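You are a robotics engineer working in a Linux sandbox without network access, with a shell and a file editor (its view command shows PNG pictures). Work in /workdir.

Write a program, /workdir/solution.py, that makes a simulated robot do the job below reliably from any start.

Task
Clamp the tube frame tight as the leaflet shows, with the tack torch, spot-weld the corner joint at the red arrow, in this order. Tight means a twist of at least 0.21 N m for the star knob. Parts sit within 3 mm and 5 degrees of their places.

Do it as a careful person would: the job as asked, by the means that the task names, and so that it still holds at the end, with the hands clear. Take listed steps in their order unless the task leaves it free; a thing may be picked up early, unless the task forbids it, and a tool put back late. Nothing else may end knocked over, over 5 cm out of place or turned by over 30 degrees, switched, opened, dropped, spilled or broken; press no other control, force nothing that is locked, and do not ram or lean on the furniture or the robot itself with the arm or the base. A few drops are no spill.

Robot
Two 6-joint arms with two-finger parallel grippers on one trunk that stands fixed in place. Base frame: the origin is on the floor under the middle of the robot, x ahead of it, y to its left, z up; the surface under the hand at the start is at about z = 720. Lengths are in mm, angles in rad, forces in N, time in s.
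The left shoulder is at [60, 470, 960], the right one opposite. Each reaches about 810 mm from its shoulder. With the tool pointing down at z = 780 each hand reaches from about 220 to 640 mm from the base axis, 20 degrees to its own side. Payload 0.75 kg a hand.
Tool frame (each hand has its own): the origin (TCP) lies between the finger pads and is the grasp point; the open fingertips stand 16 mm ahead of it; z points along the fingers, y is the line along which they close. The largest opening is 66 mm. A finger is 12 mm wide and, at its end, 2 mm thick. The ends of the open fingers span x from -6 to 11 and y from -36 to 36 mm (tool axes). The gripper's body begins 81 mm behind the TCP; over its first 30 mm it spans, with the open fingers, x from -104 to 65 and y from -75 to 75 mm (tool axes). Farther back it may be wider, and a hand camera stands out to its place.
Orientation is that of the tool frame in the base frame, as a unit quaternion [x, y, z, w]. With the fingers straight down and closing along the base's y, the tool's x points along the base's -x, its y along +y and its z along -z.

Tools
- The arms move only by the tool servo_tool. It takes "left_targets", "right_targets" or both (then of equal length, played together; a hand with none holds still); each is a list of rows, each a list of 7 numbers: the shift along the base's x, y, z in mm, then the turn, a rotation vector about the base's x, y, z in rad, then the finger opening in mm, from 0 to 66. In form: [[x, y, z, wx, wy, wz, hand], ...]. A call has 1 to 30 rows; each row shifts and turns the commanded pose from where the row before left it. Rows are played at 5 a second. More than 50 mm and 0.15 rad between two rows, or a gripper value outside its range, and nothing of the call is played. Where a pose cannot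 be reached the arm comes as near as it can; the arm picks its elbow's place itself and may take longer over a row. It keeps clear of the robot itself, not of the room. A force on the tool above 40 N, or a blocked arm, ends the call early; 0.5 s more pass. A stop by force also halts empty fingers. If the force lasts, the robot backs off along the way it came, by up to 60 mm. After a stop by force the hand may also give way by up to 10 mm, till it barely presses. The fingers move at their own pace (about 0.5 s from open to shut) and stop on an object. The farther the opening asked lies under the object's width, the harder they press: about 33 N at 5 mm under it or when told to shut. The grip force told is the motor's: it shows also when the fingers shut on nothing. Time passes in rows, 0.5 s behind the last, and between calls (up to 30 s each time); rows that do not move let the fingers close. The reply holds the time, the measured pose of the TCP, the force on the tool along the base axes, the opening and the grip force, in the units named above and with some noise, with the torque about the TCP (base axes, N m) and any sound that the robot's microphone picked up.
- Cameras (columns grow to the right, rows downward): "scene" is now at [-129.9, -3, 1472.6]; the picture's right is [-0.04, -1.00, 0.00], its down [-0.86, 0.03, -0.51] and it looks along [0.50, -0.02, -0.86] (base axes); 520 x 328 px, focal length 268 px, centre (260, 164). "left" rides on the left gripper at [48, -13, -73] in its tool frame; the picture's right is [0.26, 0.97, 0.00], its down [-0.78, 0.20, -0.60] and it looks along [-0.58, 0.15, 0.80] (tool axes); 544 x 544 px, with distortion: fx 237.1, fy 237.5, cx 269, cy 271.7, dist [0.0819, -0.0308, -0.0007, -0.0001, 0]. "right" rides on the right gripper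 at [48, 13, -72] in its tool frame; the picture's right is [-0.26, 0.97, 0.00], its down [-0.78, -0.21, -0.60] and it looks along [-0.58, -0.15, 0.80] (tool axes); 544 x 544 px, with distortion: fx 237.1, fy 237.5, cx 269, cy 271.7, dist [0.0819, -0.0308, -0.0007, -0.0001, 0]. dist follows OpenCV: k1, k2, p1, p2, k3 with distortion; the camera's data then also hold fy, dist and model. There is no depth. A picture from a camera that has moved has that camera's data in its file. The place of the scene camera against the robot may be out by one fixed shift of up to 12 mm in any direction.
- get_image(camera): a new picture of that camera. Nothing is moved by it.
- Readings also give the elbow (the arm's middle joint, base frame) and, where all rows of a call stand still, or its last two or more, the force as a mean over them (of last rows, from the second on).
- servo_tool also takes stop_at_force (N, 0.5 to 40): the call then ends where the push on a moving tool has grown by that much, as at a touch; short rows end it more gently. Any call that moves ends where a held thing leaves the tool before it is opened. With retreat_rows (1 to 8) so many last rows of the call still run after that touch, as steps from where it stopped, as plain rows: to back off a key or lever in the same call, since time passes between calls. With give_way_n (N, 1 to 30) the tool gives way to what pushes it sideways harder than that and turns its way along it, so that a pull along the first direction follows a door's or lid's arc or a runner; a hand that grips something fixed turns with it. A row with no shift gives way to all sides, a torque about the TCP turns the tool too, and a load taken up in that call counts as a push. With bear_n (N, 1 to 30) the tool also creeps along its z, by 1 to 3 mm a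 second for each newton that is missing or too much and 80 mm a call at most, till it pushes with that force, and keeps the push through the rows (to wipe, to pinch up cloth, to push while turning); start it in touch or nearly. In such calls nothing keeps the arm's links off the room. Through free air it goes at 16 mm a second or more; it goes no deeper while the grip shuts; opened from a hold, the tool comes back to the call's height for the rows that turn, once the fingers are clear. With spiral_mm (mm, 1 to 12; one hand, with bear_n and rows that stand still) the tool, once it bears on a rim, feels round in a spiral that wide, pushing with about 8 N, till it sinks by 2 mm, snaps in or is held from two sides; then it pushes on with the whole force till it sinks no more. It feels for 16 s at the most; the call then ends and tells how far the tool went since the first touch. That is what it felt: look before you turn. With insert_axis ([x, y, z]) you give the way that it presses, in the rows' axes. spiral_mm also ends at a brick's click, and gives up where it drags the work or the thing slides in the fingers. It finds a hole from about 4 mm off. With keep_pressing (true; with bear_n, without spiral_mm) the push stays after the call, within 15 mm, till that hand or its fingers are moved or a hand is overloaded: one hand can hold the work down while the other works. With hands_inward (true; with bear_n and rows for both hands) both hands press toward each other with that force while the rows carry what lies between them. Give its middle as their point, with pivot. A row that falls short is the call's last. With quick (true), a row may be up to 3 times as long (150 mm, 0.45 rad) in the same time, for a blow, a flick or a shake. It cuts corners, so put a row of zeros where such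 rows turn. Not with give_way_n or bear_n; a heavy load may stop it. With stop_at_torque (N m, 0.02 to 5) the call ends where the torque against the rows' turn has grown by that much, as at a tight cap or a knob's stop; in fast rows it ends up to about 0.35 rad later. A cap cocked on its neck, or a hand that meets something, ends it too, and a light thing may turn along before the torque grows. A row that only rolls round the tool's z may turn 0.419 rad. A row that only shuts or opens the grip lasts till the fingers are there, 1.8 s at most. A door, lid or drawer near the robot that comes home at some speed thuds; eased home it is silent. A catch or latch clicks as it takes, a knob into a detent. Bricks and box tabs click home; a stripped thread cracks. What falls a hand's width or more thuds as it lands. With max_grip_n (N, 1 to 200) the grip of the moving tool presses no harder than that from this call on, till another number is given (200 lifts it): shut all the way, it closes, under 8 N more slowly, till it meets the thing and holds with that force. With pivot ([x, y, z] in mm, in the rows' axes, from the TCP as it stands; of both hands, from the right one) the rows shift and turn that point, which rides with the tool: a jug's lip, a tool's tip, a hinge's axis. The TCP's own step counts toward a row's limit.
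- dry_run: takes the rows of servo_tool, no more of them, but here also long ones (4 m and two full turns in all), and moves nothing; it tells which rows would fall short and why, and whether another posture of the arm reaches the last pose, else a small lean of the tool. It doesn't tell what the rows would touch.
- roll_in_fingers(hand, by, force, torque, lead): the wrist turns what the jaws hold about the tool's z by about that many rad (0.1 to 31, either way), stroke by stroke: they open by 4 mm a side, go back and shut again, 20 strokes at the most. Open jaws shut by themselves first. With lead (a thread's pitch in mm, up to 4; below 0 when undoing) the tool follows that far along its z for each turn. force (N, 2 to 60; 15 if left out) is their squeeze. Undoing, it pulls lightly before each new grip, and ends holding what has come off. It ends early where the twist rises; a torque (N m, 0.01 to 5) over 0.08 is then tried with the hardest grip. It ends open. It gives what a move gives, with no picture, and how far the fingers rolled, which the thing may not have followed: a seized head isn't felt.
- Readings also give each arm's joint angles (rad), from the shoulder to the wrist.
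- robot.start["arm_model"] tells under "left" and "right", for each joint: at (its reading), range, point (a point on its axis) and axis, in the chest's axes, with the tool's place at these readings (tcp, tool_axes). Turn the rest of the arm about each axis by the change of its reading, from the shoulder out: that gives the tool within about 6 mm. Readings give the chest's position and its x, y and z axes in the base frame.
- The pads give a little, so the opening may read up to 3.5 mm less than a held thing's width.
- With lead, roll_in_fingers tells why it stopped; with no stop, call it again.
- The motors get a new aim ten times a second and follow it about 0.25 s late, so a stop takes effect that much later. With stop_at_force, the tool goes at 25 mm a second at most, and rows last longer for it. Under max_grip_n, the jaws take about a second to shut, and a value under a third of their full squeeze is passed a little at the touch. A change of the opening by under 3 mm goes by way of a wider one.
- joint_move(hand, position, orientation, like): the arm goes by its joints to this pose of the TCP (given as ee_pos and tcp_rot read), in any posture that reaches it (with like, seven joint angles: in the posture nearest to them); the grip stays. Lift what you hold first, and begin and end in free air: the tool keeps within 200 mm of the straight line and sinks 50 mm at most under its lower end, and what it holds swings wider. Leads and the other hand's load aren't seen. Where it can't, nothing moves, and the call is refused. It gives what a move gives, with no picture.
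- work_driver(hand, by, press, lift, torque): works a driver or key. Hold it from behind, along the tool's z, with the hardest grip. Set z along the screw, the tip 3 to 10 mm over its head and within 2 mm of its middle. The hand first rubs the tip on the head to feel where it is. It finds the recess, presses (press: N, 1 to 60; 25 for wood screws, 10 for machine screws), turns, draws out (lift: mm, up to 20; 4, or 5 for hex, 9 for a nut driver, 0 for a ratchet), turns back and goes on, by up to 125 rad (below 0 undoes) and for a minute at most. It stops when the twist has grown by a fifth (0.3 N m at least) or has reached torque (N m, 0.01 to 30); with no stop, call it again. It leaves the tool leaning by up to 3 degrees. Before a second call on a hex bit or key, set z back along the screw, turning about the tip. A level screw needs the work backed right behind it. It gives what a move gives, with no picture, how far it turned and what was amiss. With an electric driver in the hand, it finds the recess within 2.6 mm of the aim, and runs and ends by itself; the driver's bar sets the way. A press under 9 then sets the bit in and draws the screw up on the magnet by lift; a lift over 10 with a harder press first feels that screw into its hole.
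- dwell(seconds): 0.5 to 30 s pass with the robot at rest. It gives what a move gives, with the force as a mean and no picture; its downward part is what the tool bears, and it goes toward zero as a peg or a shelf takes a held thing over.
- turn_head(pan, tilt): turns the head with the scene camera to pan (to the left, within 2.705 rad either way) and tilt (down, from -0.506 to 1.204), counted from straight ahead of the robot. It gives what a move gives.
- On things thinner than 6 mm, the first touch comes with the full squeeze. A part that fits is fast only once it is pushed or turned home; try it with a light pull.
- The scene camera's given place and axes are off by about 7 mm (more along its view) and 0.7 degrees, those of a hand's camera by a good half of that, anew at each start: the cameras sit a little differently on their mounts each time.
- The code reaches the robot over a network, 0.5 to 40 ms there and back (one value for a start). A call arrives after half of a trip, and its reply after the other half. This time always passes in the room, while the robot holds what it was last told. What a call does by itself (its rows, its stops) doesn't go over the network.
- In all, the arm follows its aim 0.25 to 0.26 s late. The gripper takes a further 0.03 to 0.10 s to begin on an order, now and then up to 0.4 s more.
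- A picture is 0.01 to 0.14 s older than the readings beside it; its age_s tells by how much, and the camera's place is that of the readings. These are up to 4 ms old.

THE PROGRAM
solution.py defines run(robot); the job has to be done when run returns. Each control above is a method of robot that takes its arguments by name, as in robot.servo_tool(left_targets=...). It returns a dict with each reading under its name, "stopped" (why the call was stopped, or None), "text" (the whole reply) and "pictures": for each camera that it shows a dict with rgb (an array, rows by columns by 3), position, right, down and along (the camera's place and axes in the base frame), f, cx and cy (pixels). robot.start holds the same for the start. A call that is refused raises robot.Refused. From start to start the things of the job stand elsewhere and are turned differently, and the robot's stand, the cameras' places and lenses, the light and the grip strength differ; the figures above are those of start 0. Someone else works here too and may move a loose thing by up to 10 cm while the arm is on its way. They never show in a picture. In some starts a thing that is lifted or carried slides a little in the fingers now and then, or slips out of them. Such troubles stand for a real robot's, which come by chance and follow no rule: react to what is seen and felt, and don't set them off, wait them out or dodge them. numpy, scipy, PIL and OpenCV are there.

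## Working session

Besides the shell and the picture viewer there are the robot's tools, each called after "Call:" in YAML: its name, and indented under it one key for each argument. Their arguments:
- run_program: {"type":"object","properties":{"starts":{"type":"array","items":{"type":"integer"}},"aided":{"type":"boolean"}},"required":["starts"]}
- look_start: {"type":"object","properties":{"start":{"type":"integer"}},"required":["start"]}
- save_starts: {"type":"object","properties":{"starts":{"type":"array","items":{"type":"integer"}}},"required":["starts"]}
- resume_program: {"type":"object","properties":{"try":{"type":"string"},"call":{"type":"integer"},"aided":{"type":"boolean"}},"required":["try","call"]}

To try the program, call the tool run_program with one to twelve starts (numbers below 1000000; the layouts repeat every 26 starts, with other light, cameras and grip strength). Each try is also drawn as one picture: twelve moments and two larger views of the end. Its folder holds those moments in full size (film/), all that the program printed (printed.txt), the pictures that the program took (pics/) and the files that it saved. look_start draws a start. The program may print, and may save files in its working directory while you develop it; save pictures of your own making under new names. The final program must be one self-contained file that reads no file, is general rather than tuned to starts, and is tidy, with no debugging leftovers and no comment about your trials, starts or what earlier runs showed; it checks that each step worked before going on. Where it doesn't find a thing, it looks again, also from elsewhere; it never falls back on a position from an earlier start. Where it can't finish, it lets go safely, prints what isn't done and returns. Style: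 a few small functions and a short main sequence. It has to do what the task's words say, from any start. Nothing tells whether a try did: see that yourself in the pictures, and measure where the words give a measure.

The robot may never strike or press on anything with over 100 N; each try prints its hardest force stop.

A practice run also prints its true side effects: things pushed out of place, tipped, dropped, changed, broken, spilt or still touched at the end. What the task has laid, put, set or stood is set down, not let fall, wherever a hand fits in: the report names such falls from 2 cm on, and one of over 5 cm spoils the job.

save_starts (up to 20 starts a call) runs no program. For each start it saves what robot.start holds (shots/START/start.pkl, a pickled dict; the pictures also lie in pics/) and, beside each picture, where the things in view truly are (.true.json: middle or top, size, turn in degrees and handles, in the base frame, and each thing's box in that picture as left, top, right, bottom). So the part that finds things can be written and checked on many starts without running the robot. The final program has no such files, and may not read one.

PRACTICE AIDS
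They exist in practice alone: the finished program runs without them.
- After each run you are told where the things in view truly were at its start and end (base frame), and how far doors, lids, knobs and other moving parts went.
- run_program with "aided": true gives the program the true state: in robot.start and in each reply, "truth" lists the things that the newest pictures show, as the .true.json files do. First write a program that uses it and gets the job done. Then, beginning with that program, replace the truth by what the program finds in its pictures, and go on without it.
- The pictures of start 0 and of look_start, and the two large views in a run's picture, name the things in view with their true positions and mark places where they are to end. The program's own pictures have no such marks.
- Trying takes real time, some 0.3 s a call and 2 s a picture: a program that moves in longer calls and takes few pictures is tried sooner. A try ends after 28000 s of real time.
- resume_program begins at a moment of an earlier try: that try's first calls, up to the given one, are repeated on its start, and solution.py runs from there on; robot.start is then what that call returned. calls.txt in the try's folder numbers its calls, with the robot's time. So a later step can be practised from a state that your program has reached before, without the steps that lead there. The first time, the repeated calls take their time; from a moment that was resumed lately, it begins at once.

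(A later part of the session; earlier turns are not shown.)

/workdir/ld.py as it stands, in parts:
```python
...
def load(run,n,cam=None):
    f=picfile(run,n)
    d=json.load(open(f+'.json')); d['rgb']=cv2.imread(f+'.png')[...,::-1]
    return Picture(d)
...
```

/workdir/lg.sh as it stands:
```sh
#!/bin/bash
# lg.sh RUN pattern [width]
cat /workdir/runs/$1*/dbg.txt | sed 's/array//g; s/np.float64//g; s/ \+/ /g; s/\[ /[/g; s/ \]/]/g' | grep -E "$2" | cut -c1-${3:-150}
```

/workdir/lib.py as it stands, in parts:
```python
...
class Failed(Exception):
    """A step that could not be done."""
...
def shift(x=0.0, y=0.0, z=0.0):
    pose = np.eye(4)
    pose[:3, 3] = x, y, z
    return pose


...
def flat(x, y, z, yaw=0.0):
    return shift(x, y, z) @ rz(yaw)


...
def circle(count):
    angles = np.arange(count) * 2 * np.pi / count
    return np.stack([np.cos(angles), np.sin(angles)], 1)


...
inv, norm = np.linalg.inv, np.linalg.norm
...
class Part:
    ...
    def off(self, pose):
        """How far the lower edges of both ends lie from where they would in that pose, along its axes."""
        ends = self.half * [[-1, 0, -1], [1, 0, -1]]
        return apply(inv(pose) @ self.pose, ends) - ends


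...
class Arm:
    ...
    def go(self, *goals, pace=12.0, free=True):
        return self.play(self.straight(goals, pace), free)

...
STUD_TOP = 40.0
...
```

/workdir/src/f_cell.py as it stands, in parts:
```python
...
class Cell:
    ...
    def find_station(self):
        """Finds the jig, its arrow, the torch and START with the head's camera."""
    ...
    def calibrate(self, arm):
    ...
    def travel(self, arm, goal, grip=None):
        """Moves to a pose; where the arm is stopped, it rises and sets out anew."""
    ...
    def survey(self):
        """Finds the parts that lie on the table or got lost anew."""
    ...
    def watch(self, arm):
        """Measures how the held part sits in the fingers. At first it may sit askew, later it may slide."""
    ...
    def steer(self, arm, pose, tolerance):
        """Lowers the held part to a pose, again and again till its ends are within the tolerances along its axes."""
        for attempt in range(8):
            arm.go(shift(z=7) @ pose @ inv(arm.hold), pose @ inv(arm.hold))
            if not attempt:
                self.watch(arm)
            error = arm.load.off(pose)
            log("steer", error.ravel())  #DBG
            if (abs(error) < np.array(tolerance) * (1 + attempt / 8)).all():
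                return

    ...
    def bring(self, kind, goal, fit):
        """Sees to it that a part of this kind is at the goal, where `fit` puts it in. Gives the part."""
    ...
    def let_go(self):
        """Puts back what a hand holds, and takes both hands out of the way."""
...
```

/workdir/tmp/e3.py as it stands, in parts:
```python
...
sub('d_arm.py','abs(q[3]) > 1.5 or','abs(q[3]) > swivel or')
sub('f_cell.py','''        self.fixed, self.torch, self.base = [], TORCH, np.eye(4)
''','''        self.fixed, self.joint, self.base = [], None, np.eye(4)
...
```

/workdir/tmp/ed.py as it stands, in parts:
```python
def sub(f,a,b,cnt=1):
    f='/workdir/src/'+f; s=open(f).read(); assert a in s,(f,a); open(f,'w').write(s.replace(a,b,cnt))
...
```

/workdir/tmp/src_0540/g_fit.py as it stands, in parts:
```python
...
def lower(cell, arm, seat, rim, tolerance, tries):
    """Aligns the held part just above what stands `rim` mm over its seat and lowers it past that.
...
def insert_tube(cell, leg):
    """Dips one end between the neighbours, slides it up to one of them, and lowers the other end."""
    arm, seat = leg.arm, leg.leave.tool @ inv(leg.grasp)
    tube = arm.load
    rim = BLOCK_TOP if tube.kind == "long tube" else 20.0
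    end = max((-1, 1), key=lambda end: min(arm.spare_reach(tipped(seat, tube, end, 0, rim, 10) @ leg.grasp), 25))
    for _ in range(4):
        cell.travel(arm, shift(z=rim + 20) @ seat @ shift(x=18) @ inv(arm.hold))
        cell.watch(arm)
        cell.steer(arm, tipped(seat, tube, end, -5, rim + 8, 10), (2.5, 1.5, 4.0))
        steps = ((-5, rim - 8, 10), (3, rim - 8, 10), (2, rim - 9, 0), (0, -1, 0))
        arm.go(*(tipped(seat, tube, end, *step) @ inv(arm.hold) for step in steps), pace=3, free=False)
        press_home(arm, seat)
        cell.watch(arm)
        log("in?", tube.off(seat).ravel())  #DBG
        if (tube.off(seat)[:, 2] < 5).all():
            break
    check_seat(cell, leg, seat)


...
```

```bash
cd /workdir && ./lg.sh 049_start46 "^\[(5[2-9]|[6-9][0-9]|1[0-3][0-9]) " 170; echo; ./lg.sh 049_start39 "^\[(34[3-9]|35[0-9]|36[0-9]) " 170;  ./lg.sh 049_start39 "^\[(71[2-9]|7[23][0-9]|74[0-9]) " 170
```

```text
[52 102s] knob? [-90 -340] [-118. -427.] 44.37253 T-err [-1. 0. 0.] yaw -21.0 tilt 0/0.0
[52 102s] knob? [-90 -340] [-56. -324.] 23.124283 T-err [0. 0. 0.] yaw 39.0 tilt 0/0.0
[52 102s] LEG long tube [-90. 0.] from [9. 240. -2.] left s 0.0 lean -28.0 cost [4.01 0.33 1.84] True
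[56 114s] refind long tube 0.7 (321, 321, 16, 8) [1.61 0.03 -0. 0. 0. 0.13] T-err [-1.37 -0.01 -0.] yaw -0.3 tilt 0/0.0
[58 116s] refind long tube 1.0 (181, 181, 8, 8) [-2.57 -0.03 -0. 0. 0. 0.02] T-err [1.2 -0.12 -0.] yaw -0.3 tilt 0/0.0
[61 119s] gripped 19.5 [1.28 1.18 -0.75] 20.3
[63 121s] watch 0.84 (124, 124, 0, 0) [-0. -0.4 -0.02 0. 0.32 0.12] T-err [1.05 0.12 -0.07] yaw -0.2 tilt 0/0.2
[67 137s] watch 0.84 (124, 121, 0, 0) [0. 0. -0.14 -0. -0.18 -0.05] T-err [0.78 -1.49 -0.32] yaw 0.0 tilt 1/0.7
[69 138s] watch 0.84 (123, 122, 0, 0) [0. 0. -0.11 -0. -0.29 -0.06] T-err [0.41 -1.49 0.13] yaw -0.1 tilt 2/1.7
[69 138s] steer [0.1 0.94 1.01 0.1 0.15 1.68]
[71 143s] press [-1.18 -0.7 3.36 -1.19 -0.47 1.89]
[72 144s] press [-1.1 -0.53 3.67 -1.11 -0.39 1.79]
[73 145s] press [-1.08 -0.6 3.46 -1.09 -0.37 1.99]
[74 145s] watch 0.84 (125, 123, 0, 0) [-0. 0. -0.13 -0. 0.35 -0.06] T-err [-0.05 -1.43 -0.3] yaw -0.0 tilt 1/0.8
[74 145s] in? [-0.56 0.05 5.02 -0.59 0.04 0.38]
[76 146s] watch 0.17 (125, 21, 0, 0) [0.01 0. 0.36 -0. 0.48 -0.01] T-err [-0.02 1.47 1.06] yaw 0.8 tilt 15/2.1
[76 146s] watch 0.81 (129, 105, 0, 0) [-0.39 -0. -1.25 -0.02 16.49 -0.28] T-err [-0.01 1.03 -0.54] yaw 0.4 tilt 15/18.1
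[78 149s] watch 0.84 (127, 118, 0, 0) [-0.05 0. -0.25 -0.01 5.28 -0.04] T-err [-0.02 2.62 0.08] yaw -0.4 tilt 8/7.3
[78 149s] steer [21.71 2.23 25.25 20.24 5.65 -5.21]
[79 151s] steer [34.15 15.94 4.69 34.14 17.99 3.16]
[80 153s] steer [32.75 17.7 5.92 32.74 19.28 3.88]
[81 155s] steer [34.92 19.21 0.74 34.92 21.2 1.97]
[82 158s] steer [33.29 19.41 0.89 33.29 20.53 -0.14]
[83 160s] steer [33.33 19.14 1.7 33.33 19.38 0.64]
[84 162s] steer [33.3 19.43 1.52 33.3 19.19 0.45]
[85 164s] steer [35.17 20.39 -4.74 35.17 21.49 -3.92]
[87 172s] press [31. 18.24 19.54 30.91 17.59 12.03]
[88 176s] press [32.79 18.6 15.86 32.74 17.53 10.61]
[89 179s] press [33.9 19.54 12.83 33.88 18.45 8.96]
[90 179s] watch 0.84 (124, 118, 0, 0) [-0.03 0. -0.2 -0.01 4.29 -0.04] T-err [0.37 2.72 0.03] yaw -0.2 tilt 1/0.7
[90 179s] in? [34.77 20.01 10.27 34.76 19.02 11.8]
[92 181s] watch 0.84 (124, 122, 0, 0) [-0.03 0. -0.17 -0.01 4.33 -0.03] T-err [0.49 2.49 0.86] yaw -0.5 tilt 0/1.2
[94 183s] watch 0.84 (124, 117, 0, 0) [-0.03 0. -0.2 -0.01 4.23 -0.04] T-err [0.26 2.92 0.35] yaw -0.0 tilt 3/1.9
[94 183s] steer [32.67 18.88 -4.25 32.67 18.61 -4.61]
[95 185s] steer [34.13 20.16 -5.63 34.12 20.57 -3.35]
[96 188s] steer [30.52 17.58 1.04 30.51 19. -0.9]
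[97 190s] steer [32. 18.6 0.84 32. 19.09 1.19]
[98 192s] steer [33.37 20.23 -4.98 33.36 18.89 -3.19]
[99 194s] steer [31.16 19.78 1.9 31.16 18.47 0.94]
[100 196s] steer [33.1 19.61 -5.99 33.1 20.53 -5.53]
[101 198s] steer [32.23 18.7 2.21 32.23 18.78 3.02]
[103 206s] press [29.25 16.43 21.15 29.17 14.8 14.12]
[104 210s] press [29.65 16.77 20.26 29.59 15.14 14.13]
[105 213s] press [30.43 17.62 16.86 30.38 15.11 12.08]
[106 213s] watch 0.84 (125, 118, 0, 0) [-0.03 0. -0.21 -0. 3.69 -0.03] T-err [-0. 3.23 -0.45] yaw -0.4 tilt 2/1.0
[106 213s] in? [31.19 17.96 15.27 31.18 15.72 13.83]
[108 215s] watch 0.84 (125, 114, 0, 0) [-0.03 0. -0.25 -0. 3.58 -0.03] T-err [0.68 2.76 -0.47] yaw -0.3 tilt 1/0.2
[110 217s] watch 0.84 (125, 118, 0, 0) [-0.03 0. -0.22 -0. 3.65 -0.03] T-err [0.58 3.21 0.35] yaw -0.1 tilt 3/2.2
[110 217s] steer [29.82 16.7 -0.41 29.81 16.09 -2.62]
[111 219s] steer [31.98 18.36 -4.57 31.97 19.74 -2.38]
[112 221s] steer [31.17 18.54 -6.59 31.16 19.96 -5.34]
[113 223s] steer [29.16 18.14 1.28 29.15 18.71 0.21]
[114 226s] steer [31.29 19.46 0.43 31.28 18.19 2.14]
[115 228s] steer [29.9 18.22 -2.45 29.89 17.88 -3.02]
[116 230s] steer [29.86 18.22 -0.55 29.86 18.32 -0.73]
[117 232s] steer [30.45 18.41 0.69 30.45 18.05 1.01]
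[119 240s] press [29.05 16. 18. 29. 13.96 12.3]
[120 243s] press [29.31 13.95 17.53 29.27 14.68 12.59]
[121 246s] press [31.21 15.49 12.16 31.2 15.73 9.57]
[122 246s] watch 0.84 (127, 121, 0, 0) [-0.02 0. -0.21 -0. 3.21 -0.03] T-err [-0.16 2.66 -0.1] yaw 0.1 tilt 1/0.7
[122 246s] in? [31.66 15.72 11. 31.66 16.36 10.81]
[129 254s] check 0.16 (495, 80, 0, 0) [-0.01 1.77 -0.6 -0.01 1.72 -0.79] T-err [14.26 -31. -8.69] yaw -0.0 tilt 0/0.0
[129 254s] check 0.84 (518, 517, 0, 0) [32.93 15.32 5.78 32.93 17.35 6.95] T-err [-0.49 1.89 -1.64] yaw 0.4 tilt 0/0.9
[129 254s] AGAIN the long tube is not in its seat
[131 260s] survey [('lon', 39, 294, -2, 2, 1.0), ('cro', 119, 343, -2, 2, 1.0), ('cro', -69, 335, -2, 0, 1.0), ('cro', -65, 390, -2, 176, 1.0), ('sho', 129, -248, -2, 5, 
[131 260s] LEG long tube [-90. 0.] from [-106. 33. 16.] right s 0.0 lean -10.0 cost [1.45 0.17 1.19] True
[135 269s] refind long tube 0.99 (599, 596, 16, 16) [-1.07 -0.08 0.2 0. 0.32 -0.07] T-err [-0.41 0.82 -1.44] yaw 0.3 tilt 0/0.9
[137 272s] refind long tube 0.97 (162, 157, 8, 8) [0.6 0.04 -0. 0. -0. 0.08] T-err [-0.45 1.43 -1.44] yaw 0.4 tilt 0/0.9

[343 534s] check 0.84 (146, 146, 0, 0) [-0. -0.56 -0.39 -0. -0.39 -0.4] T-err [-0.47 1. -0.39] yaw 0.1 tilt 0/0.0
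[343 534s] CHECKPOINT 343 t 534.0
[343 534s] LEG short tube [35. -100.] from [126. -236. -2.] right s 12.0 lean -20.0 cost [3.32 0.28 2.08] True
[346 545s] refind short tube 0.79 (81, 81, 16, 9) [-0.49 1.85 -0. -0. 0. -0.27] T-err [-0.97 -0.37 -0.] yaw -0.5 tilt 0/0.0
[348 548s] refind short tube 0.7 (54, 54, 16, 8) [-0.42 -0.16 -0. 0. -0. 0.2] T-err [-0.59 -0.61 -0.] yaw -0.3 tilt 0/0.0
[355 555s] AGAIN the fingers did not get down to the short tube
[357 560s] survey [('cla', 39, 478, -7, 19, 1.0), ('sho', 126, -236, -2, 129, 1.0), ('sho', 4, -282, -2, -178, 1.0), ('sho', -68, -372, -2, 175, 1.0), ('sho', -106, -226,
[357 560s] LEG short tube [35. -100.] from [126. -236. -2.] right s 12.0 lean -20.0 cost [3.31 0.27 2.08] True
[359 568s] refind short tube 0.7 (81, 81, 16, 8) [-0.39 2.03 -0. -0. 0. -0.26] T-err [-0.6 0.2 -0.] yaw 0.1 tilt 0/0.0
[361 570s] refind short tube 0.7 (54, 54, 16, 8) [-0.48 -0.25 -0. -0. -0. 0.18] T-err [-0.1 -0. -0.] yaw 0.3 tilt 0/0.0
[364 573s] gripped 18.9 [0.66 -0.78 -0.16] 33.1
[366 575s] watch 0.7 (34, 34, 16, 8) [-0.7 0.74 -0.1 -0. -0. 0.59] T-err [0.45 -0.46 0.42] yaw -0.2 tilt 1/0.3
[369 586s] watch 1.0 (33, 33, 8, 8) [-0.15 0. -0.33 0. -0.46 0.] T-err [0.85 1.39 0.6] yaw -0.3 tilt 1/1.0
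[712 1181s] CHECKPOINT 712 t 1181.0
[712 1181s] LEG star knob [0. -100.] from [-43. -325. -2.] right s 0.0 lean 0.0 cost [0.54 0.33 0.12] True
[715 1191s] refind star knob 0.84 (24, 24, 0, 0) [0.59 0.59 0. 0. -0. 0.] T-err [-0.41 0.59 0.] yaw 87.0 tilt 0/0.0
[717 1193s] refind star knob 0.84 (24, 24, 0, 0) [0.41 0.16 0. 0. 0. 0.] T-err [-0. 0.74 0.] yaw 87.0 tilt 0/0.0
[720 1196s] gripped 30.4 [-1.83 -1.06 0.17] 32.6
[722 1198s] watch 0.84 (24, 24, 0, 0) [0.8 0.39 0.03 -0. 0.03 0.] T-err [0.09 0.76 -0.53] yaw -17.3 tilt 0/0.3
[725 1203s] watch 0.84 (24, 24, 0, 0) [-0.38 0.01 -0.59 -0. -0.21 -0.] T-err [-0.74 -0.3 1.24] yaw -15.6 tilt 1/0.4
[725 1203s] steer [-1.97 2.41 -0.75 -1.97 2.07 -0.76]
[726 1204s] steer [-0.54 0.48 -1.58 -0.54 0.74 -1.58]
[727 1206s] set on [0.33 0.32 1.1] T-err [0.01 0.46 1.1] yaw -15.6 tilt 0/0.2
[729 1210s] cut short right stopped in row 4 (right hand): the force on the tool passed its limit at 40 N (the readings are from after the stop); the commanded pose is no
[729 1210s] pulled [-0.12 0. -0.12] T-err [-0.35 0.97 1.14] yaw -15.7 tilt 0/0.6
[732 1213s] TURN right lean 0.0 half 75.0
[736 1220s] refind star knob 0.84 (24, 24, 0, 0) [-0.21 -0.3 -0. -0. 0. 0.] T-err [-0.21 -0.3 -0.] yaw -31.0 tilt 0/0.0
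[742 1231s] regrip 31.3 [0.51 -1.19 2.12]
[743 1236s] twist -0.02 31.3 1.0 [(61.0, 47.0)]
[746 1244s] regrip 31.3 [0.25 0.2 1.06]
[747 1249s] twist 0.03 31.3 0.3 [(-90.0, 46.0)]
```

```bash
cd /workdir && ./lg.sh 049_start46 "^\[(6[3-9][0-9]|7[0-9][0-9]|8[0-4][0-9]) " 120 | awk '{printf "%s | ", $0; if (NR%2==0) print ""}' | sed 's/ twist / t /g' | cut -c1-260
```

```text
[630 1031s] refind star knob 0.84 (24, 24, 0, 0) [-0.32 0.3 -0. -0. -0. 0.] T-err [-0.32 0.3 -0.] yaw 39.0 tilt 0/0.0 | [632 1033s] refind star knob 0.84 (24, 24, 0, 0) [0.16 0.39 0. 0. -0. -0.] T-err [-0.16 0.69 0.] yaw 39.0 tilt 0/0.0 | 
[636 1037s] gripped 31.0 [-1.68 0.28 0.65] 20.7 | [638 1039s] watch 0.84 (24, 24, 0, 0) [0.76 0.43 0.05 -0. -0.06 -0.] T-err [-0.04 -0.6 -0.83] yaw 39.9 tilt 0/0.2 | 
[641 1044s] watch 0.84 (24, 24, 0, 0) [0.11 0. -0.05 -0. -0.72 -0.] T-err [-0.87 -0.64 0.11] yaw 40.2 tilt 1/0.4 | [641 1044s] steer [-0.42 6.89 -2.95 -0.42 6.99 -2.83] | 
[642 1045s] steer [-0.56 2.09 -1.04 -0.56 2.2 -1.01] | [643 1047s] steer [-1.01 0.61 -0.03 -1.01 0.59 -0.05] | 
[644 1048s] set on [-0.4 -0.32 0.23] T-err [-0.05 -0.51 0.23] yaw 41.0 tilt 0/0.2 | [646 1052s] pulled [-0.87 -0.23 0.74] T-err [-0.74 -0.45 0.69] yaw 41.4 tilt 0/0.7 | 
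[649 1056s] TURN right lean 24.0 half 45.0 | [651 1059s] refind star knob 0.84 (24, 24, 0, 0) [-0.21 -0.5 -0. 0. -0. 0.] T-err [-0.21 -0.5 -0.] yaw 26.0 tilt 0/0.0 | 
[658 1070s] regrip 31.5 [0.03 -2.42 1.25] | [659 1073s] t -0.09 31.5 2.1 [(-118.0, 47.0)] | 
[662 1079s] regrip 31.5 [0.31 2.33 -2.31] | [663 1083s] t -0.14 31.2 0.6 [(145.0, 47.0)] | 
[666 1088s] regrip 31.0 [-0.08 0.54 -1.05] | [667 1092s] t -0.11 31.0 0.1 [(51.0, 46.0)] | 
[670 1098s] regrip 31.0 [0.22 -0.69 -0.16] | [671 1102s] t -0.19 31.0 1.7 [(-41.0, 46.0)] | 
[676 1111s] regrip 31.0 [0.95 -1.2 1.19] | [677 1114s] t -0.12 30.8 2.2 [(-133.0, 46.0)] | 
[680 1120s] regrip 30.5 [-0.39 0.45 0.43] | [681 1124s] t -0.07 30.5 0.2 [(135.0, 45.0)] | 
[685 1131s] regrip 30.5 [0.52 -0.53 0.25] | [686 1135s] t 0.01 30.8 2.3 [(44.0, 45.0)] | 
[689 1141s] regrip 30.8 [-0.21 1.1 -1.49] | [690 1144s] t -0.1 30.8 0.4 [(-48.0, 45.0)] | 
[693 1151s] regrip 31.0 [0.35 0.18 1.74] | [694 1154s] t -0.09 30.8 0.8 [(-139.0, 44.0)] | 
[697 1161s] regrip 31.0 [-0.8 -0.37 0.08] | [698 1164s] t -0.13 30.8 0.3 [(131.0, 44.0)] | 
[701 1170s] regrip 31.0 [0.43 0.73 -0.58] | [702 1174s] t -0.12 30.8 1.4 [(41.0, 44.0)] | 
[705 1180s] regrip 31.0 [0.22 -0.25 1.72] | [706 1183s] t -0.16 31.0 1.5 [(-49.0, 43.0)] | 
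[711 1193s] regrip 31.0 [-0.51 -1.05 0.5] | [712 1196s] t -0.06 30.8 0.6 [(-138.0, 43.0)] | 
[716 1204s] regrip 31.0 [-0.52 0.11 -0.13] | [717 1207s] t -0.03 30.8 0.7 [(132.0, 43.0)] | 
[724 1219s] AGAIN the knob is not tight yet | [726 1224s] survey [('sho', -48, -91, 30, 89, 0.7)] | 
[726 1224s] TURN right lean 24.0 half 45.0 | [728 1230s] refind star knob 0.84 (24, 24, 0, 0) [-0.74 -0.17 -0. -0. -0. 0.] T-err [-0.4 -0.64 -0.38] yaw -86.0 tilt 0/ | 
[735 1240s] regrip 30.8 [-1.72 0.17 1.27] | [736 1243s] t -0.12 30.5 1.8 [(42.0, 42.0)] | 
[739 1249s] regrip 31.0 [0.61 1.8 -0.87] | [740 1253s] t 0.01 30.8 1.0 [(-48.0, 42.0)] | 
[743 1259s] regrip 30.8 [0.5 0.03 0.09] | [744 1262s] t -0.14 30.8 1.3 [(-138.0, 42.0)] | 
[747 1268s] regrip 30.8 [-0.01 0.44 -0.53] | [748 1272s] t -0.16 30.8 0.5 [(131.0, 41.0)] | 
[751 1278s] regrip 31.0 [1.74 -2.81 2.19] | [752 1281s] t -0.12 31.0 3.9 [(40.0, 41.0)] | 
[755 1287s] regrip 31.0 [1.12 -1.06 1.34] | [756 1291s] t -0.14 30.8 2.3 [(-48.0, 41.0)] | 
[759 1297s] regrip 30.8 [1.42 -0.61 0.52] | [760 1298s] t -0.09 30.8 0.6 [(-62.0, 41.0)] | 
[761 1300s] t -0.05 30.8 0.9 [(-77.0, 41.0)] | [762 1301s] t -0.04 30.8 1.1 [(-92.0, 41.0)] | 
[763 1302s] t -0.07 30.8 2.1 [(-107.0, 41.0)] | [764 1303s] t -0.12 30.8 2.2 [(-122.0, 41.0)] | 
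[765 1304s] t -0.05 30.8 2.6 [(-137.0, 41.0)] | [768 1310s] regrip 30.8 [0.39 0.17 -0.29] | 
[769 1312s] t -0.1 30.8 0.1 [(-152.0, 40.0)] | [770 1313s] t -0.06 30.8 0.3 [(-167.0, 40.0)] | 
[771 1314s] t -0.11 30.5 0.6 [(178.0, 40.0)] | [772 1315s] t -0.06 30.5 1.0 [(163.0, 40.0)] | 
[773 1316s] t -0.02 30.8 0.9 [(148.0, 40.0)] | [774 1318s] t 0.02 30.8 1.4 [(133.0, 40.0)] | 
[777 1324s] regrip 30.5 [-0.94 0.73 -0.4] | [778 1325s] t 0.01 30.5 0.6 [(118.0, 40.0)] | 
[779 1326s] t -0.05 30.5 0.7 [(103.0, 40.0)] | [780 1328s] t -0.09 30.5 0.8 [(88.0, 40.0)] | 
[781 1329s] t -0.17 30.5 0.6 [(72.0, 40.0)] | [782 1330s] t -0.11 30.5 0.8 [(58.0, 40.0)] | 
[783 1331s] t -0.1 30.5 0.8 [(43.0, 40.0)] | [786 1337s] regrip 30.5 [-0.31 0.03 0.27] | 
[787 1339s] t 0.09 30.5 0.3 [(30.0, 40.0)] | [788 1340s] t 0.28 30.8 0.4 [(18.0, 40.0)] | 
[790 1342s] TURN right lean 12.0 half 29.999999999999996 | [792 1346s] refind star knob 0.84 (24, 24, 0, 0) [-0.78 -0.13 -0. -0. -0. -0.] T-err [-0.46 -0.64 -0.] yaw 27.0 tilt 0/0 | 
[798 1354s] regrip 31.5 [-1.06 0.41 -1.02] | [799 1355s] t 0.01 31.2 0.7 [(18.0, 40.0)] | 
[800 1355s] t 0.05 30.8 0.6 [(18.0, 40.0)] | [801 1356s] t 0.16 30.5 0.6 [(18.0, 40.0)] | 
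[802 1357s] t 0.25 31.0 1.3 [(18.0, 40.0)] | [803 1358s] t 0.32 31.2 1.5 [(18.0, 40.0)] | 
[804 1358s] t 0.11 31.5 1.5 [(17.0, 40.0)] | [805 1359s] t 0.03 31.0 1.3 [(17.0, 40.0)] | 
[806 1360s] t 0.03 30.8 0.7 [(17.0, 40.0)] | [807 1361s] t 0.2 30.8 0.8 [(17.0, 40.0)] | 
[808 1362s] t 0.26 31.0 1.1 [(17.0, 40.0)] | [809 1362s] t 0.22 31.2 2.1 [(17.0, 40.0)] | 
[810 1363s] t 0.11 31.2 3.0 [(17.0, 40.0)] | [813 1370s] regrip 31.5 [-1.11 0.18 -2.32] | 
[814 1370s] t 0.0 31.2 0.5 [(17.0, 40.0)] | [815 1371s] t 0.06 30.8 0.5 [(17.0, 40.0)] | 
[816 1372s] t 0.12 30.5 0.5 [(17.0, 40.0)] | [817 1373s] t 0.22 30.8 0.5 [(16.0, 40.0)] | 
[818 1374s] t 0.31 31.2 0.8 [(16.0, 40.0)] | [819 1374s] t 0.27 31.2 1.7 [(16.0, 40.0)] | 
[820 1375s] t 0.16 30.5 3.3 [(16.0, 40.0)] | [821 1376s] t 0.03 30.8 2.6 [(16.0, 40.0)] | 
[822 1377s] t 0.13 30.5 2.1 [(16.0, 40.0)] | [823 1378s] t 0.21 30.8 1.5 [(16.0, 40.0)] | 
[824 1378s] t 0.23 31.0 1.9 [(15.0, 40.0)] | [825 1379s] t 0.16 31.0 3.3 [(15.0, 40.0)] | 
[828 1386s] regrip 31.5 [0.42 -0.53 1.49] | [829 1387s] t 0.08 31.5 0.7 [(15.0, 40.0)] | 
[830 1387s] t 0.02 31.0 0.4 [(15.0, 40.0)] | [831 1388s] t 0.14 30.8 0.7 [(15.0, 40.0)] | 
[832 1389s] t 0.3 31.0 0.4 [(15.0, 40.0)] | [833 1390s] t 0.27 31.2 0.2 [(15.0, 40.0)] | 
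[834 1390s] t 0.19 31.5 0.3 [(15.0, 40.0)] | [835 1391s] t 0.09 31.5 0.5 [(14.0, 40.0)] | 
[836 1392s] t 0.04 31.0 0.7 [(14.0, 40.0)] | [837 1393s] t 0.2 30.8 0.7 [(14.0, 40.0)] | 
[838 1394s] t 0.34 30.8 0.7 [(14.0, 40.0)] | [839 1395s] t 0.24 31.2 0.8 [(14.0, 40.0)] | 
[840 1396s] t 0.19 31.5 0.6 [(14.0, 40.0)] | [843 1400s] regrip 31.5 [1.2 -0.49 2.17] | 
[844 1402s] t 0.12 31.5 1.2 [(14.0, 40.0)] | [845 1402s] t 0.06 31.2 1.6 [(14.0, 40.0)] | 
[846 1403s] t 0.05 30.8 0.9 [(14.0, 40.0)] | [847 1404s] t 0.36 30.8 1.1 [(14.0, 40.0)] | 
[849 1407s] CHECKPOINT 849 t 1406.8 | [849 1407s] LEG star knob [0. -100.] from [-118. -427. -2.] right s 0.0 lean -20.0 cost [2.34 1.35 0.21] True | 
```

```bash
cd /workdir && cat > tmp/v2.py <<'E'
import sys,pickle,glob; sys.path.insert(0,'/workdir')
import numpy as np
np.set_printoptions(precision=1,suppress=True,linewidth=200)
run=glob.glob('/workdir/runs/'+sys.argv[1]+'*')[0]
log,_=pickle.load(open(run+'/log.pkl','rb'))
for n,name,kw,r in log:
    if int(sys.argv[2])<=n<=int(sys.argv[3]) and name!='get_image':
        side='left' if 'left_targets' in kw or kw.get('hand')=='left' else 'right'
        rows=np.array(kw.get(side+'_targets',[[0]*7]))
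        print(n,name[:5],side[0],len(rows),'sum',rows[:,:3].sum(0),'pos',np.array(r[side+'_ee_pos']),'F',np.array(r[side+'_ft_force']),'w',r[side+'_grip_width'],'q',np.round(r[side+'_joint angles'],3)[[0,1,3,4,5,6]].tolist(),r['stopped'] or '')
E
python3 tmp/v2.py 049_start39 346 365; python3 tmp/v2.py 049_start46 713 725
```

```text
347 servo r 8 sum [ -3.9  20.2 -93.6] pos [ 524.2 -178.4  772.2] F [-13.1  -9.5   3.9] w 27.9 q [0.67, 0.915, 1.117, -0.34, 1.122, -1.335] 
349 servo r 2 sum [-2.5 -5.9 -9.1] pos [ 522.1 -180.6  762.3] F [4.4 4.9 1.8] w 27.9 q [0.668, 0.916, 1.152, -0.346, 1.08, -1.325] 
350 servo r 2 sum [0.9 0.2 2.6] pos [ 521.8 -181.5  762.9] F [-12.6  -9.9   1.2] w 27.9 q [0.668, 0.915, 1.15, -0.347, 1.087, -1.325] 
351 servo r 2 sum [1.  0.7 2.3] pos [ 523.2 -181.9  764.5] F [-7.  -5.8  1.9] w 27.9 q [0.668, 0.915, 1.145, -0.354, 1.093, -1.325] 
352 servo r 2 sum [0.3 1.  1.4] pos [ 523.3 -181.8  764.6] F [-3.5 -3.7  2.2] w 27.9 q [0.668, 0.916, 1.143, -0.354, 1.093, -1.323] 
353 servo r 3 sum [  4.3   4.2 -17.2] pos [ 529. -176.  755.] F [-9.  -7.1  5.3] w 27.9 q [0.67, 0.942, 1.124, -0.354, 1.058, -1.311] 
354 servo r 2 sum [-2.8 -2.2 -5.8] pos [ 529.1 -175.9  754.3] F [-1.1 -0.5  9.2] w 28.1 q [0.672, 0.944, 1.126, -0.361, 1.054, -1.307] 
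355 servo r 5 sum [-2.  -1.3 43.2] pos [ 521.  -181.3  771.7] F [12.9 11.  -6.5] w 27.9 q [0.67, 0.897, 1.152, -0.346, 1.101, -1.33] 
356 servo r 25 sum [-158.7 -352.2  153.8] pos [ 368.8 -529.2  942.2] F [11.3 -1.6 -0.9] w 65.8 q [-0.211, -0.086, 2.077, 0.038, 1.117, -0.169] 
358 servo r 26 sum [159.7 335.5 -98.1] pos [ 526.  -196.4  845.1] F [-11.5  -9.2   1. ] w 65.8 q [0.642, 0.756, 1.162, -0.328, 1.211, -1.442] 
360 servo r 7 sum [ -2.5  19.1 -73.5] pos [ 522.4 -178.2  774.1] F [-4.9 -3.5  3.8] w 27.9 q [0.674, 0.888, 1.161, -0.347, 1.082, -1.353] 
362 servo r 2 sum [-2.1 -6.4 -9.9] pos [ 521.9 -181.2  767.2] F [2.  2.8 4.4] w 27.9 q [0.672, 0.899, 1.171, -0.36, 1.07, -1.347] 
363 servo r 3 sum [  4.3   3.3 -18.6] pos [ 522.5 -181.4  745.1] F [-12.4  -8.9   3.9] w 27.9 q [0.67, 0.946, 1.154, -0.36, 1.045, -1.332] 
364 servo r 1 sum [0. 0. 0.] pos [ 523.7 -180.7  745.1] F [-5.3 -1.8  5.3] w 18.9 q [0.67, 0.948, 1.154, -0.363, 1.038, -1.332] 
365 servo r 6 sum [ 0.9  1.1 48.4] pos [ 523.6 -181.4  772.3] F [14.3 11.1 -7. ] w 18.9 q [0.668, 0.892, 1.164, -0.354, 1.08, -1.349] 
713 servo r 1 sum [0. 0. 0.] pos [462.8 -15.8 785.5] F [-11.  -16.9   2.2] w 45.8 q [0.956, 0.993, 0.934, -0.401, 1.047, 1.075] 
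714 servo r 17 sum [ 1.2 -4.  -4.5] pos [462.  -18.8 784.1] F [-11.5 -11.1   2.8] w 45.8 q [0.74, 0.955, 1.016, 0.387, 0.967, -1.098] 
715 servo r 5 sum [ 2.  -0.1  0.3] pos [465.7 -19.4 784.6] F [-4.3 -4.1  3.6] w 45.8 q [0.737, 0.963, 0.995, 0.382, 0.979, -1.094] 
716 servo r 1 sum [0. 0. 0.] pos [466.7 -19.6 784.4] F [-2.2 -3.4  4.7] w 31.0 q [0.735, 0.963, 0.995, 0.384, 0.976, -1.096] 
717 servo r 15 sum [-1.7  4.8  4.4] pos [466.5 -18.8 784.3] F [-11.2 -17.5   1.6] w 30.8 q [0.948, 0.988, 0.946, -0.4, 1.03, 1.066] 
718 servo r 1 sum [0. 0. 0.] pos [465.1 -16.4 785.5] F [-11.6 -17.3   2.2] w 45.8 q [0.953, 0.997, 0.929, -0.4, 1.047, 1.077] 
719 servo r 17 sum [ 4.7 -1.8 -0. ] pos [468.2 -14.9 787.2] F [3.8 4.5 3.3] w 45.8 q [0.738, 0.963, 0.988, 0.384, 0.963, -1.094] 
720 servo r 5 sum [-1.3 -2.2 -1.6] pos [467.5 -17.2 788.1] F [1.3 1.  4. ] w 45.8 q [0.737, 0.956, 0.998, 0.382, 0.965, -1.1] 
721 servo r 5 sum [-1.  -0.9 -2.1] pos [465.7 -18.4 787.5] F [1.  0.3 4.6] w 45.8 q [0.737, 0.956, 0.998, 0.384, 0.976, -1.096] 
722 servo r 5 sum [ 0.  -0.3 -1.7] pos [465.8 -19.4 781.8] F [-4.8 -4.   4.3] w 45.8 q [0.737, 0.967, 0.998, 0.382, 0.97, -1.094] 
723 servo r 1 sum [0. 0. 0.] pos [465.9 -19.4 781.6] F [-5.1 -4.3  4.2] w 45.8 q [0.735, 0.967, 0.998, 0.384, 0.97, -1.094] 
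724 servo r 6 sum [ 3.3  2.1 53.9] pos [465.5 -21.3 807. ] F [ 1.   1.5 -5.8] w 45.8 q [0.735, 0.92, 0.998, 0.365, 1.016, -1.066] 
725 servo r 20 sum [-121.4 -516.9  106.3] pos [ 352.3 -529.6  941.7] F [10.8 -1.7 -1.7] w 65.8 q [-0.202, -0.08, 2.073, 0.003, 1.203, -0.271] 
```

```bash
cd /workdir/tmp && python3 - <<'E'
from ed import *
sub('g_fit.py','''        if (tube.off(seat)[:, 2] < 5).all():
            break
''','''        if (tube.off(seat)[:, 2] < 6.5).all():
            break
        arm.go(shift(z=rim + 10) @ seat @ inv(arm.hold), pace=5)
''')
sub('f_cell.py','''        for attempt in range(8):
            arm.go(shift(z=7) @ pose @ inv(arm.hold), pose @ inv(arm.hold))
            if not attempt:
                self.watch(arm)
''','''        for attempt in range(8):
            arm.go(shift(z=7) @ pose @ inv(arm.hold), pose @ inv(arm.hold))
            if not attempt:
                self.watch(arm)
''')
E
cat > ../exp/b1.py <<'E'
def job(cell):
    cell.find_station()
    cell.survey()
    for arm in cell.arms:
        cell.calibrate(arm)
    cell.survey()
    def trial(cell, leg):
        arm, seat = leg.arm, leg.leave.tool @ inv(leg.grasp)
        rim = STUD_TOP - 20
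        cell.travel(arm, shift(z=rim + 15) @ seat @ inv(arm.hold))
        cell.watch(arm)
        for k in range(14):
            lower(cell, arm, seat, rim, (1.2, 1.2, 3), 12)
            arm.go(seat @ inv(arm.hold), pace=3, free=False)
            hs=[arm.load.off(seat)[:,2].round(1)]
            amp=(3,6)[k%2]
            for j in range(12):
                if arm.load.off(seat)[:,2].mean()<3: break
                way=circle(7)[3*j%7]
                arm.go(seat @ shift(*amp*way) @ inv(arm.hold), pace=2, free=False)
                hs.append(np.r_[arm.load.off(seat)[:,:2].mean(0),arm.load.off(seat)[:,2].mean()].round(1))
            log('TRIAL',amp,len(hs)-1,*hs)
            arm.go(shift(z=rim+8) @ seat @ inv(arm.hold), pace=4)
            cell.watch(arm)
        raise Failed('end')
    try: cell.bring("clamp bar", flat(0, 0, 25, np.pi / 2), trial)
    except Failed: pass
    cell.let_go()
E
cd .. && python3 build.py exp/b1.py
```

```text
1703 lines
```

Call:
run_program:
  starts: [39,46]
  aided: true

```text
start 39: the program ran to its end; ended at 123 s after 66 calls; force stops 0; side effects: none; picture: runs/050_start39/film.png
truly, at the start (base frame, mm): long tube middle [496.0, 265.0, 730.0], turned 3.0 degrees; long tube middle [499.0, 324.0, 730.0], turned 5.0 degrees; cross tube middle [345.0, 375.0, 730.0], turned 0.0 degrees; cross tube middle [544.0, 374.0, 730.0], turned -1.0 degrees; cross tube middle [332.0, 424.0, 730.0], turned 3.0 degrees; cross tube middle [554.0, 415.0, 730.0], turned 4.0 degrees; short tube middle [309.0, -186.0, 730.0], turned 158.0 degrees; short tube middle [347.0, -333.0, 730.0], turned -5.0 degrees; short tube middle [435.0, -184.0, 730.0], turned 29.0 degrees; short tube middle [419.0, -242.0,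 730.0], turned 3.0 degrees; short tube middle [604.0, -81.0, 730.0], turned 0.0 degrees; short tube middle [541.0, -197.0, 730.0], turned 128.0 degrees; clamp bar middle [454.0, 519.0, 725.0], turned -161.0 degrees; star knob middle [262.0, -249.0, 730.0], turned -103.0 degrees; star knob middle [373.0, -285.0, 730.0], turned -87.0 degrees; tack torch middle [447.0, -380.0, 800.0], turned 180.0 degrees
truly, at the end (base frame, mm): long tube middle [496.0, 265.0, 730.0], turned 3.0 degrees; long tube middle [499.0, 324.0, 730.0], turned 5.0 degrees; cross tube middle [345.0, 375.0, 730.0], turned 0.0 degrees; cross tube middle [544.0, 374.0, 730.0], turned -1.0 degrees; cross tube middle [332.0, 424.0, 730.0], turned 3.0 degrees; cross tube middle [554.0, 415.0, 730.0], turned 4.0 degrees; short tube middle [309.0, -186.0, 730.0], turned 158.0 degrees; short tube middle [347.0, -333.0, 730.0], turned -5.0 degrees; short tube middle [435.0, -184.0, 730.0], turned 29.0 degrees; short tube middle [419.0, -242.0, 730.0], turned 3.0 degrees; short tube middle [604.0, -81.0, 730.0], turned 0.0 degrees; short tube middle [541.0, -197.0, 730.0], turned 128.0 degrees; clamp bar middle [453.0, 519.0, 725.0], turned -164.0 degrees; star knob middle [262.0, -249.0, 730.0], turned -103.0 degrees; star knob middle [373.0, -285.0, 730.0], turned -87.0 degrees; tack torch middle [447.0, -380.0, 800.0], turned 180.0 degrees
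real 98 s

start 46: the program ran to its end; ended at 286 s after 180 calls; force stops 0; side effects: none; picture: runs/050_start46/film.png
truly, at the start (base frame, mm): long tube middle [474.0, 130.0, 730.0], turned -3.0 degrees; long tube middle [503.0, 184.0, 730.0], turned 2.0 degrees; cross tube middle [395.0, 225.0, 730.0], turned 0.0 degrees; cross tube middle [584.0, 234.0, 730.0], turned 2.0 degrees; cross tube middle [399.0, 280.0, 730.0], turned -4.0 degrees; cross tube middle [574.0, 280.0, 730.0], turned -3.0 degrees; short tube middle [286.0, -354.0, 730.0], turned -93.0 degrees; short tube middle [372.0, -342.0, 730.0], turned -126.0 degrees; short tube middle [468.0, -323.0, 730.0], turned 0.0 degrees; short tube middle [558.0, -413.0, 730.0], turned 6.0 degrees; short tube middle [613.0, -244.0, 730.0], turned 91.0 degrees; short tube middle [594.0, -357.0, 730.0], turned -174.0 degrees; clamp bar middle [498.0, 342.0, 725.0], turned 5.0 degrees; star knob middle [348.0, -537.0, 730.0], turned -159.0 degrees; star knob middle [409.0, -434.0, 730.0], turned -39.0 degrees; tack torch middle [497.0, -530.0, 800.0], turned 180.0 degrees
truly, at the end (base frame, mm): long tube middle [474.0, 130.0, 730.0], turned -3.0 degrees; long tube middle [503.0, 184.0, 730.0], turned 2.0 degrees; cross tube middle [395.0, 225.0, 730.0], turned 0.0 degrees; cross tube middle [584.0, 234.0, 730.0], turned 2.0 degrees; cross tube middle [399.0, 280.0, 730.0], turned -4.0 degrees; cross tube middle [574.0, 280.0, 730.0], turned -3.0 degrees; short tube middle [286.0, -354.0, 730.0], turned -93.0 degrees; short tube middle [372.0, -342.0, 730.0], turned -126.0 degrees; short tube middle [468.0, -323.0, 730.0], turned 0.0 degrees; short tube middle [558.0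, -413.0, 730.0], turned 6.0 degrees; short tube middle [613.0, -244.0, 730.0], turned 91.0 degrees; short tube middle [594.0, -357.0, 730.0], turned -174.0 degrees; clamp bar middle [461.0, -109.0, 764.0], turned 88.0 degrees; star knob middle [348.0, -537.0, 730.0], turned -159.0 degrees; star knob middle [409.0, -434.0, 730.0], turned -39.0 degrees; tack torch middle [497.0, -530.0, 800.0], turned 180.0 degrees
real 263 s
```

```bash
cd /workdir; for r in 050_start39 050_start46; do ./lg.sh $r "TRIAL|cut|Error|Again" 330; ./lg.sh $r lowered | wc -l; done
```

```text
[63 118s] cut short left stopped in row 8 (left hand): the held thing left the tool; the commanded pose is now the measured one t: 117.5
0
[99 179s] TRIAL 3 11 [10. 8.7] [-1.2 1.5 9.2] [-1.2 2.4 9.1] [-1.1 2.1 9.] [-1.3 2.5 9.1] [-1.2 2. 9.] [-1.3 2.4 9.] [-1.3 2.5 9.] [-1.3 2.1 8.9] [-1.3 2.5 8.8] [-1.1 1.6 9.] [-1.1 2.1 0.3]
[108 191s] TRIAL 6 2 [12.1 9.7] [0.7 0.8 8.2] [-0.6 2.2 0.8]
[116 201s] TRIAL 3 0 [1.1 1.1]
[124 211s] TRIAL 6 0 [0.4 -0.7]
[132 221s] TRIAL 3 0 [3.1 1.9]
[138 228s] TRIAL 6 0 [1.6 0.7]
[145 237s] TRIAL 3 0 [0.1 0.1]
[155 250s] TRIAL 6 0 [1.9 2.1]
[165 263s] TRIAL 3 0 [0.9 0.7]
[174 275s] TRIAL 6 0 [3.4 2.5]
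[177 279s] cut short right stopped in row 5 (right hand): the held thing left the tool; the commanded pose is now the measured one t: 279.1
10
```

```bash
cd /workdir && ./lg.sh 050_start39 "^\[(5[2-9]|6[0-9]) " 200; python3 tmp/v2.py 050_start39 56 66; python3 tmp/v2.py 050_start46 172 180;  python3 -c "
import pickle
log,_=pickle.load(open('runs/050_start39/log.pkl','rb'))
for l in log[60:64]: print(l[0],l[3]['text'][:700],'\n')
"; ls -la --time-style=full-iso runs/050*/printed.txt runs/049*/printed.txt runs/049*/solution.py runs/049*/film.png runs/049*/pics/00[01]*
```

```text
[52 102s] knob? [-90 -340] [-154. -289.] 54.06814 T-err [-1. 0. 0.] yaw -77.0 tilt 0/0.0
[52 102s] knob? [-90 -340] [-43. -325.] 23.342579 T-err [-1. 0. 0.] yaw 87.0 tilt 0/0.0
[52 102s] LEG clamp bar [0. 0.] from [39. 478. -7.] left s 0.0 lean 0.0 cost [3.01 0.76 0.16] True
[55 108s] refind clamp bar 1.0 (282, 282, 57, 57) [-0.41 1.26 -0. 0. 0. -0.27] T-err [-0.74 0.29 -0.] yaw -0.3 tilt 0/0.0
[57 110s] refind clamp bar 1.0 (156, 156, 33, 33) [-0.11 0.19 0. 0. -0. 0.02] T-err [-0.9 0.44 -0.] yaw -0.3 tilt 0/0.0
[60 114s] gripped 24.5 [-1.42 1.23 -0.57] 32.3
[62 115s] watch 1.0 (123, 123, 33, 33) [-0.37 -0.06 -0.01 0. -0.01 0.03] T-err [-0.88 -0.42 -0.19] yaw 0.1 tilt 0/0.2
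[63 118s] cut short left stopped in row 8 (left hand): the held thing left the tool; the commanded pose is now the measured one t: 117.5
56 servo l 7 sum [ 29.9  21.1 -64.7] pos [455.4 517.4 767. ] F [-8.9 -2.   4.8] w 33.0 q [-0.106, 0.511, 1.911, -0.038, 0.712, 0.225] 
58 servo l 2 sum [-0.1  1.  -6.4] pos [455.7 518.4 759.9] F [-8.8 -3.   4.3] w 33.0 q [-0.11, 0.531, 1.909, -0.038, 0.695, 0.222] 
59 servo l 3 sum [  0.1   0.1 -22.4] pos [455.8 520.2 738.2] F [-9.5 -1.1  4.4] w 33.0 q [-0.112, 0.586, 1.908, -0.044, 0.639, 0.222] 
60 servo l 1 sum [0. 0. 0.] pos [456.3 520.4 738.1] F [-10.8  -1.2   6.8] w 24.5 q [-0.112, 0.586, 1.906, -0.047, 0.639, 0.227] 
61 servo l 6 sum [-0.7 -0.3 40.7] pos [452.7 520.6 764.5] F [ 8.3  2.3 -9.3] w 24.5 q [-0.112, 0.513, 1.92, -0.049, 0.702, 0.237] 
63 servo l 26 sum [ -46.6 -489.7   25.5] pos [478.2 481.2 805. ] F [12.4 -0.8 -3.5] w 0.0 q [-0.012, 0.48, 1.794, -0.04, 0.876, 0.129] stopped in row 8 (left hand): the held thing left the tool; the commanded pose is now the measured one
64 servo l 6 sum [ 9.5  0.6 62.3] pos [485.6 482.  861.7] F [-0.2  0.1 -8.2] w 66.0 q [-0.012, 0.367, 1.758, -0.042, 0.981, 0.138] 
65 joint l 1 sum [0 0 0] pos [485.7 482.  861.9] F [ 1.  -0.8 -1.5] w 66.0 q [-0.012, 0.365, 1.758, -0.042, 0.981, 0.138] 
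66 servo l 10 sum [-129.    49.2   75.3] pos [363.9 531.1 940.4] F [10.6  1.3 -2.8] w 66.0 q [-0.175, -0.087, 2.086, -0.042, 1.127, -0.176] 
172 servo r 5 sum [ 0.1 -1.7 -0.2] pos [ 464.  -120.9  792.9] F [-5.6 -3.9  0.8] w 24.5 q [0.592, 0.731, 1.419, 0.44, 0.857, 1.817] 
173 servo r 5 sum [  0.3  -0.2 -14.1] pos [ 464.7 -122.1  779.6] F [-2.3 -2.1  2.5] w 24.5 q [0.59, 0.757, 1.419, 0.447, 0.834, 1.805] 
174 servo r 4 sum [  0.1   0.2 -11. ] pos [ 465.4 -121.   770.6] F [-1.2 -0.8  4.2] w 24.8 q [0.59, 0.777, 1.421, 0.459, 0.813, 1.792] 
175 servo r 10 sum [ 7.5  4.7 55.2] pos [ 461.3 -119.6  784.1] F [  9.3  11.5 -20.6] w 24.8 q [0.595, 0.752, 1.414, 0.449, 0.859, 1.829] 
177 servo r 7 sum [ -5.1  -8.2 -23.3] pos [ 465.6 -124.9  807.3] F [-6.2 -4.1  0.6] w 0.0 q [0.527, 0.688, 1.511, 0.702, 0.817, 1.524] stopped in row 5 (right hand): the held thing left the tool; the commanded pose is now the measured one
178 servo r 6 sum [ 7.7  4.2 69.8] pos [ 474.  -120.3  862.7] F [ 0.5 -0.4 -7.3] w 65.5 q [0.532, 0.597, 1.466, 0.632, 0.888, 1.62] 
179 joint r 1 sum [0 0 0] pos [ 474.1 -120.3  863.1] F [ 0.6  0.3 -1.2] w 65.5 q [0.532, 0.597, 1.466, 0.632, 0.888, 1.621] 
180 servo r 20 sum [-127.  -410.9   67.8] pos [ 351.4 -527.2  941. ] F [10.2 -1.4 -2.4] w 65.5 q [-0.195, -0.091, 2.086, 0.002, 1.19, -0.267] 
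61 t: 115.2
left_ee_pos: [452.7, 520.6, 764.5]
left_tcp_rot: [-0.156, 0.988, 0.016, 0.005]
left_ft_force: [8.3, 2.3, -9.3]
left_ft_torque: [0.05, -0.4, -0.03]
left_grip_width: 24.5
left_gripper_force: 33.1
left_joint angles: [-0.112, 0.513, 0.0, 1.92, -0.049, 0.702, 0.237]
left_elbow: [257.8, 492.1, 1192.0]
right_ee_pos: [368.7, -528.0, 947.3]
right_tcp_rot: [0.031, 0.999, 0.011, 0.025]
right_ft_force: [3.9, -0.9, -3.7]
right_ft_torque: [-0.04, -0.12, -0.02]
right_grip_width: 66.0
right_gripper_force: 0.1
right_joint angles: [-0.204, -0.099, 0.0, 2.073, 0.031, 1.124, -0.157]
right_elbow: [89.1, -476.1, 1263.9]
left joints allow a turn about the tool's z of: [3.316, -2.793]
chest position: [-0.0 

62 taken 

63 t: 117.5
left_ee_pos: [478.2, 481.2, 805.0]
left_tcp_rot: [-0.058, 0.998, 0.016, -0.004]
left_ft_force: [12.4, -0.8, -3.5]
left_ft_torque: [0.06, 0.33, -0.09]
left_grip_width: 0.0
left_gripper_force: 26.0
left_joint angles: [-0.012, 0.48, 0.0, 1.794, -0.04, 0.876, 0.129]
left_elbow: [251.1, 471.9, 1199.2]
right_ee_pos: [368.8, -528.1, 947.6]
right_tcp_rot: [0.031, 0.999, 0.011, 0.025]
right_ft_force: [2.0, -0.4, 0.9]
right_ft_torque: [0.05, 0.26, 0.01]
right_grip_width: 66.0
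right_gripper_force: 0.1
right_joint angles: [-0.204, -0.101, 0.0, 2.073, 0.031, 1.124, -0.155]
right_elbow: [88.2, -476.1, 1263.9]
left joints allow a turn about the tool's z of: [3.142, -2.793]
chest position: [-0.0, - 

64 t: 119.2
left_ee_pos: [485.6, 482.0, 861.7]
left_tcp_rot: [-0.064, 0.998, 0.016, 0.02]
left_ft_force: [-0.2, 0.1, -8.2]
left_ft_torque: [-0.07, -0.37, -0.03]
left_grip_width: 66.0
left_gripper_force: 0.1
left_joint angles: [-0.012, 0.367, 0.0, 1.758, -0.042, 0.981, 0.138]
left_elbow: [223.1, 472.0, 1218.9]
right_ee_pos: [368.8, -528.1, 947.5]
right_tcp_rot: [0.031, 0.999, 0.011, 0.025]
right_ft_force: [0.9, 0.1, 1.5]
right_ft_torque: [0.1, 0.24, 0.01]
right_grip_width: 66.0
right_gripper_force: 0.0
right_joint angles: [-0.204, -0.101, 0.0, 2.073, 0.031, 1.124, -0.155]
right_elbow: [88.2, -476.1, 1263.9]
left joints allow a turn about the tool's z of: [3.142, -2.793]
chest position: [-0.0, -0 

-rw-r--r-- 1 agent agent 1357379 1970-01-01 00:00:00.000000000 +0000 runs/049_start39/film.png
-rw-r--r-- 1 agent agent     275 1970-01-01 00:00:00.000000000 +0000 runs/049_start39/pics/000_left.json
-rw-r--r-- 1 agent agent  389186 1970-01-01 00:00:00.000000000 +0000 runs/049_start39/pics/000_left.png
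-rw-r--r-- 1 agent agent     275 1970-01-01 00:00:00.000000000 +0000 runs/049_start39/pics/000_right.json
-rw-r--r-- 1 agent agent  337046 1970-01-01 00:00:00.000000000 +0000 runs/049_start39/pics/000_right.png
-rw-r--r-- 1 agent agent     193 1970-01-01 00:00:00.000000000 +0000 runs/049_start39/pics/000_scene.json
-rw-r--r-- 1 agent agent  276503 1970-01-01 00:00:00.000000000 +0000 runs/049_start39/pics/000_scene.png
-rw-r--r-- 1 agent agent     235 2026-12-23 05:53:10.769755034 +0000 runs/049_start39/printed.txt
-rw-r--r-- 1 agent agent   79272 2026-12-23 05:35:36.316535011 +0000 runs/049_start39/solution.py
-rw-r--r-- 1 agent agent 1409442 1970-01-01 00:00:00.000000000 +0000 runs/049_start46/film.png
-rw-r--r-- 1 agent agent     274 1970-01-01 00:00:00.000000000 +0000 runs/049_start46/pics/000_left.json
-rw-r--r-- 1 agent agent  363644 1970-01-01 00:00:00.000000000 +0000 runs/049_start46/pics/000_left.png
-rw-r--r-- 1 agent agent     278 1970-01-01 00:00:00.000000000 +0000 runs/049_start46/pics/000_right.json
-rw-r--r-- 1 agent agent  389154 1970-01-01 00:00:00.000000000 +0000 runs/049_start46/pics/000_right.png
-rw-r--r-- 1 agent agent     196 1970-01-01 00:00:00.000000000 +0000 runs/049_start46/pics/000_scene.json
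-rw-r--r-- 1 agent agent  229715 1970-01-01 00:00:00.000000000 +0000 runs/049_start46/pics/000_scene.png
-rw-r--r-- 1 agent agent     264 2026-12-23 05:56:09.105763559 +0000 runs/049_start46/printed.txt
-rw-r--r-- 1 agent agent   79272 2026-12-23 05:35:36.483206159 +0000 runs/049_start46/solution.py
-rw-r--r-- 1 agent agent      10 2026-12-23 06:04:35.937787789 +0000 runs/050_start39/printed.txt
-rw-r--r-- 1 agent agent      11 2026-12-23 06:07:23.569795803 +0000 runs/050_start46/printed.txt
```

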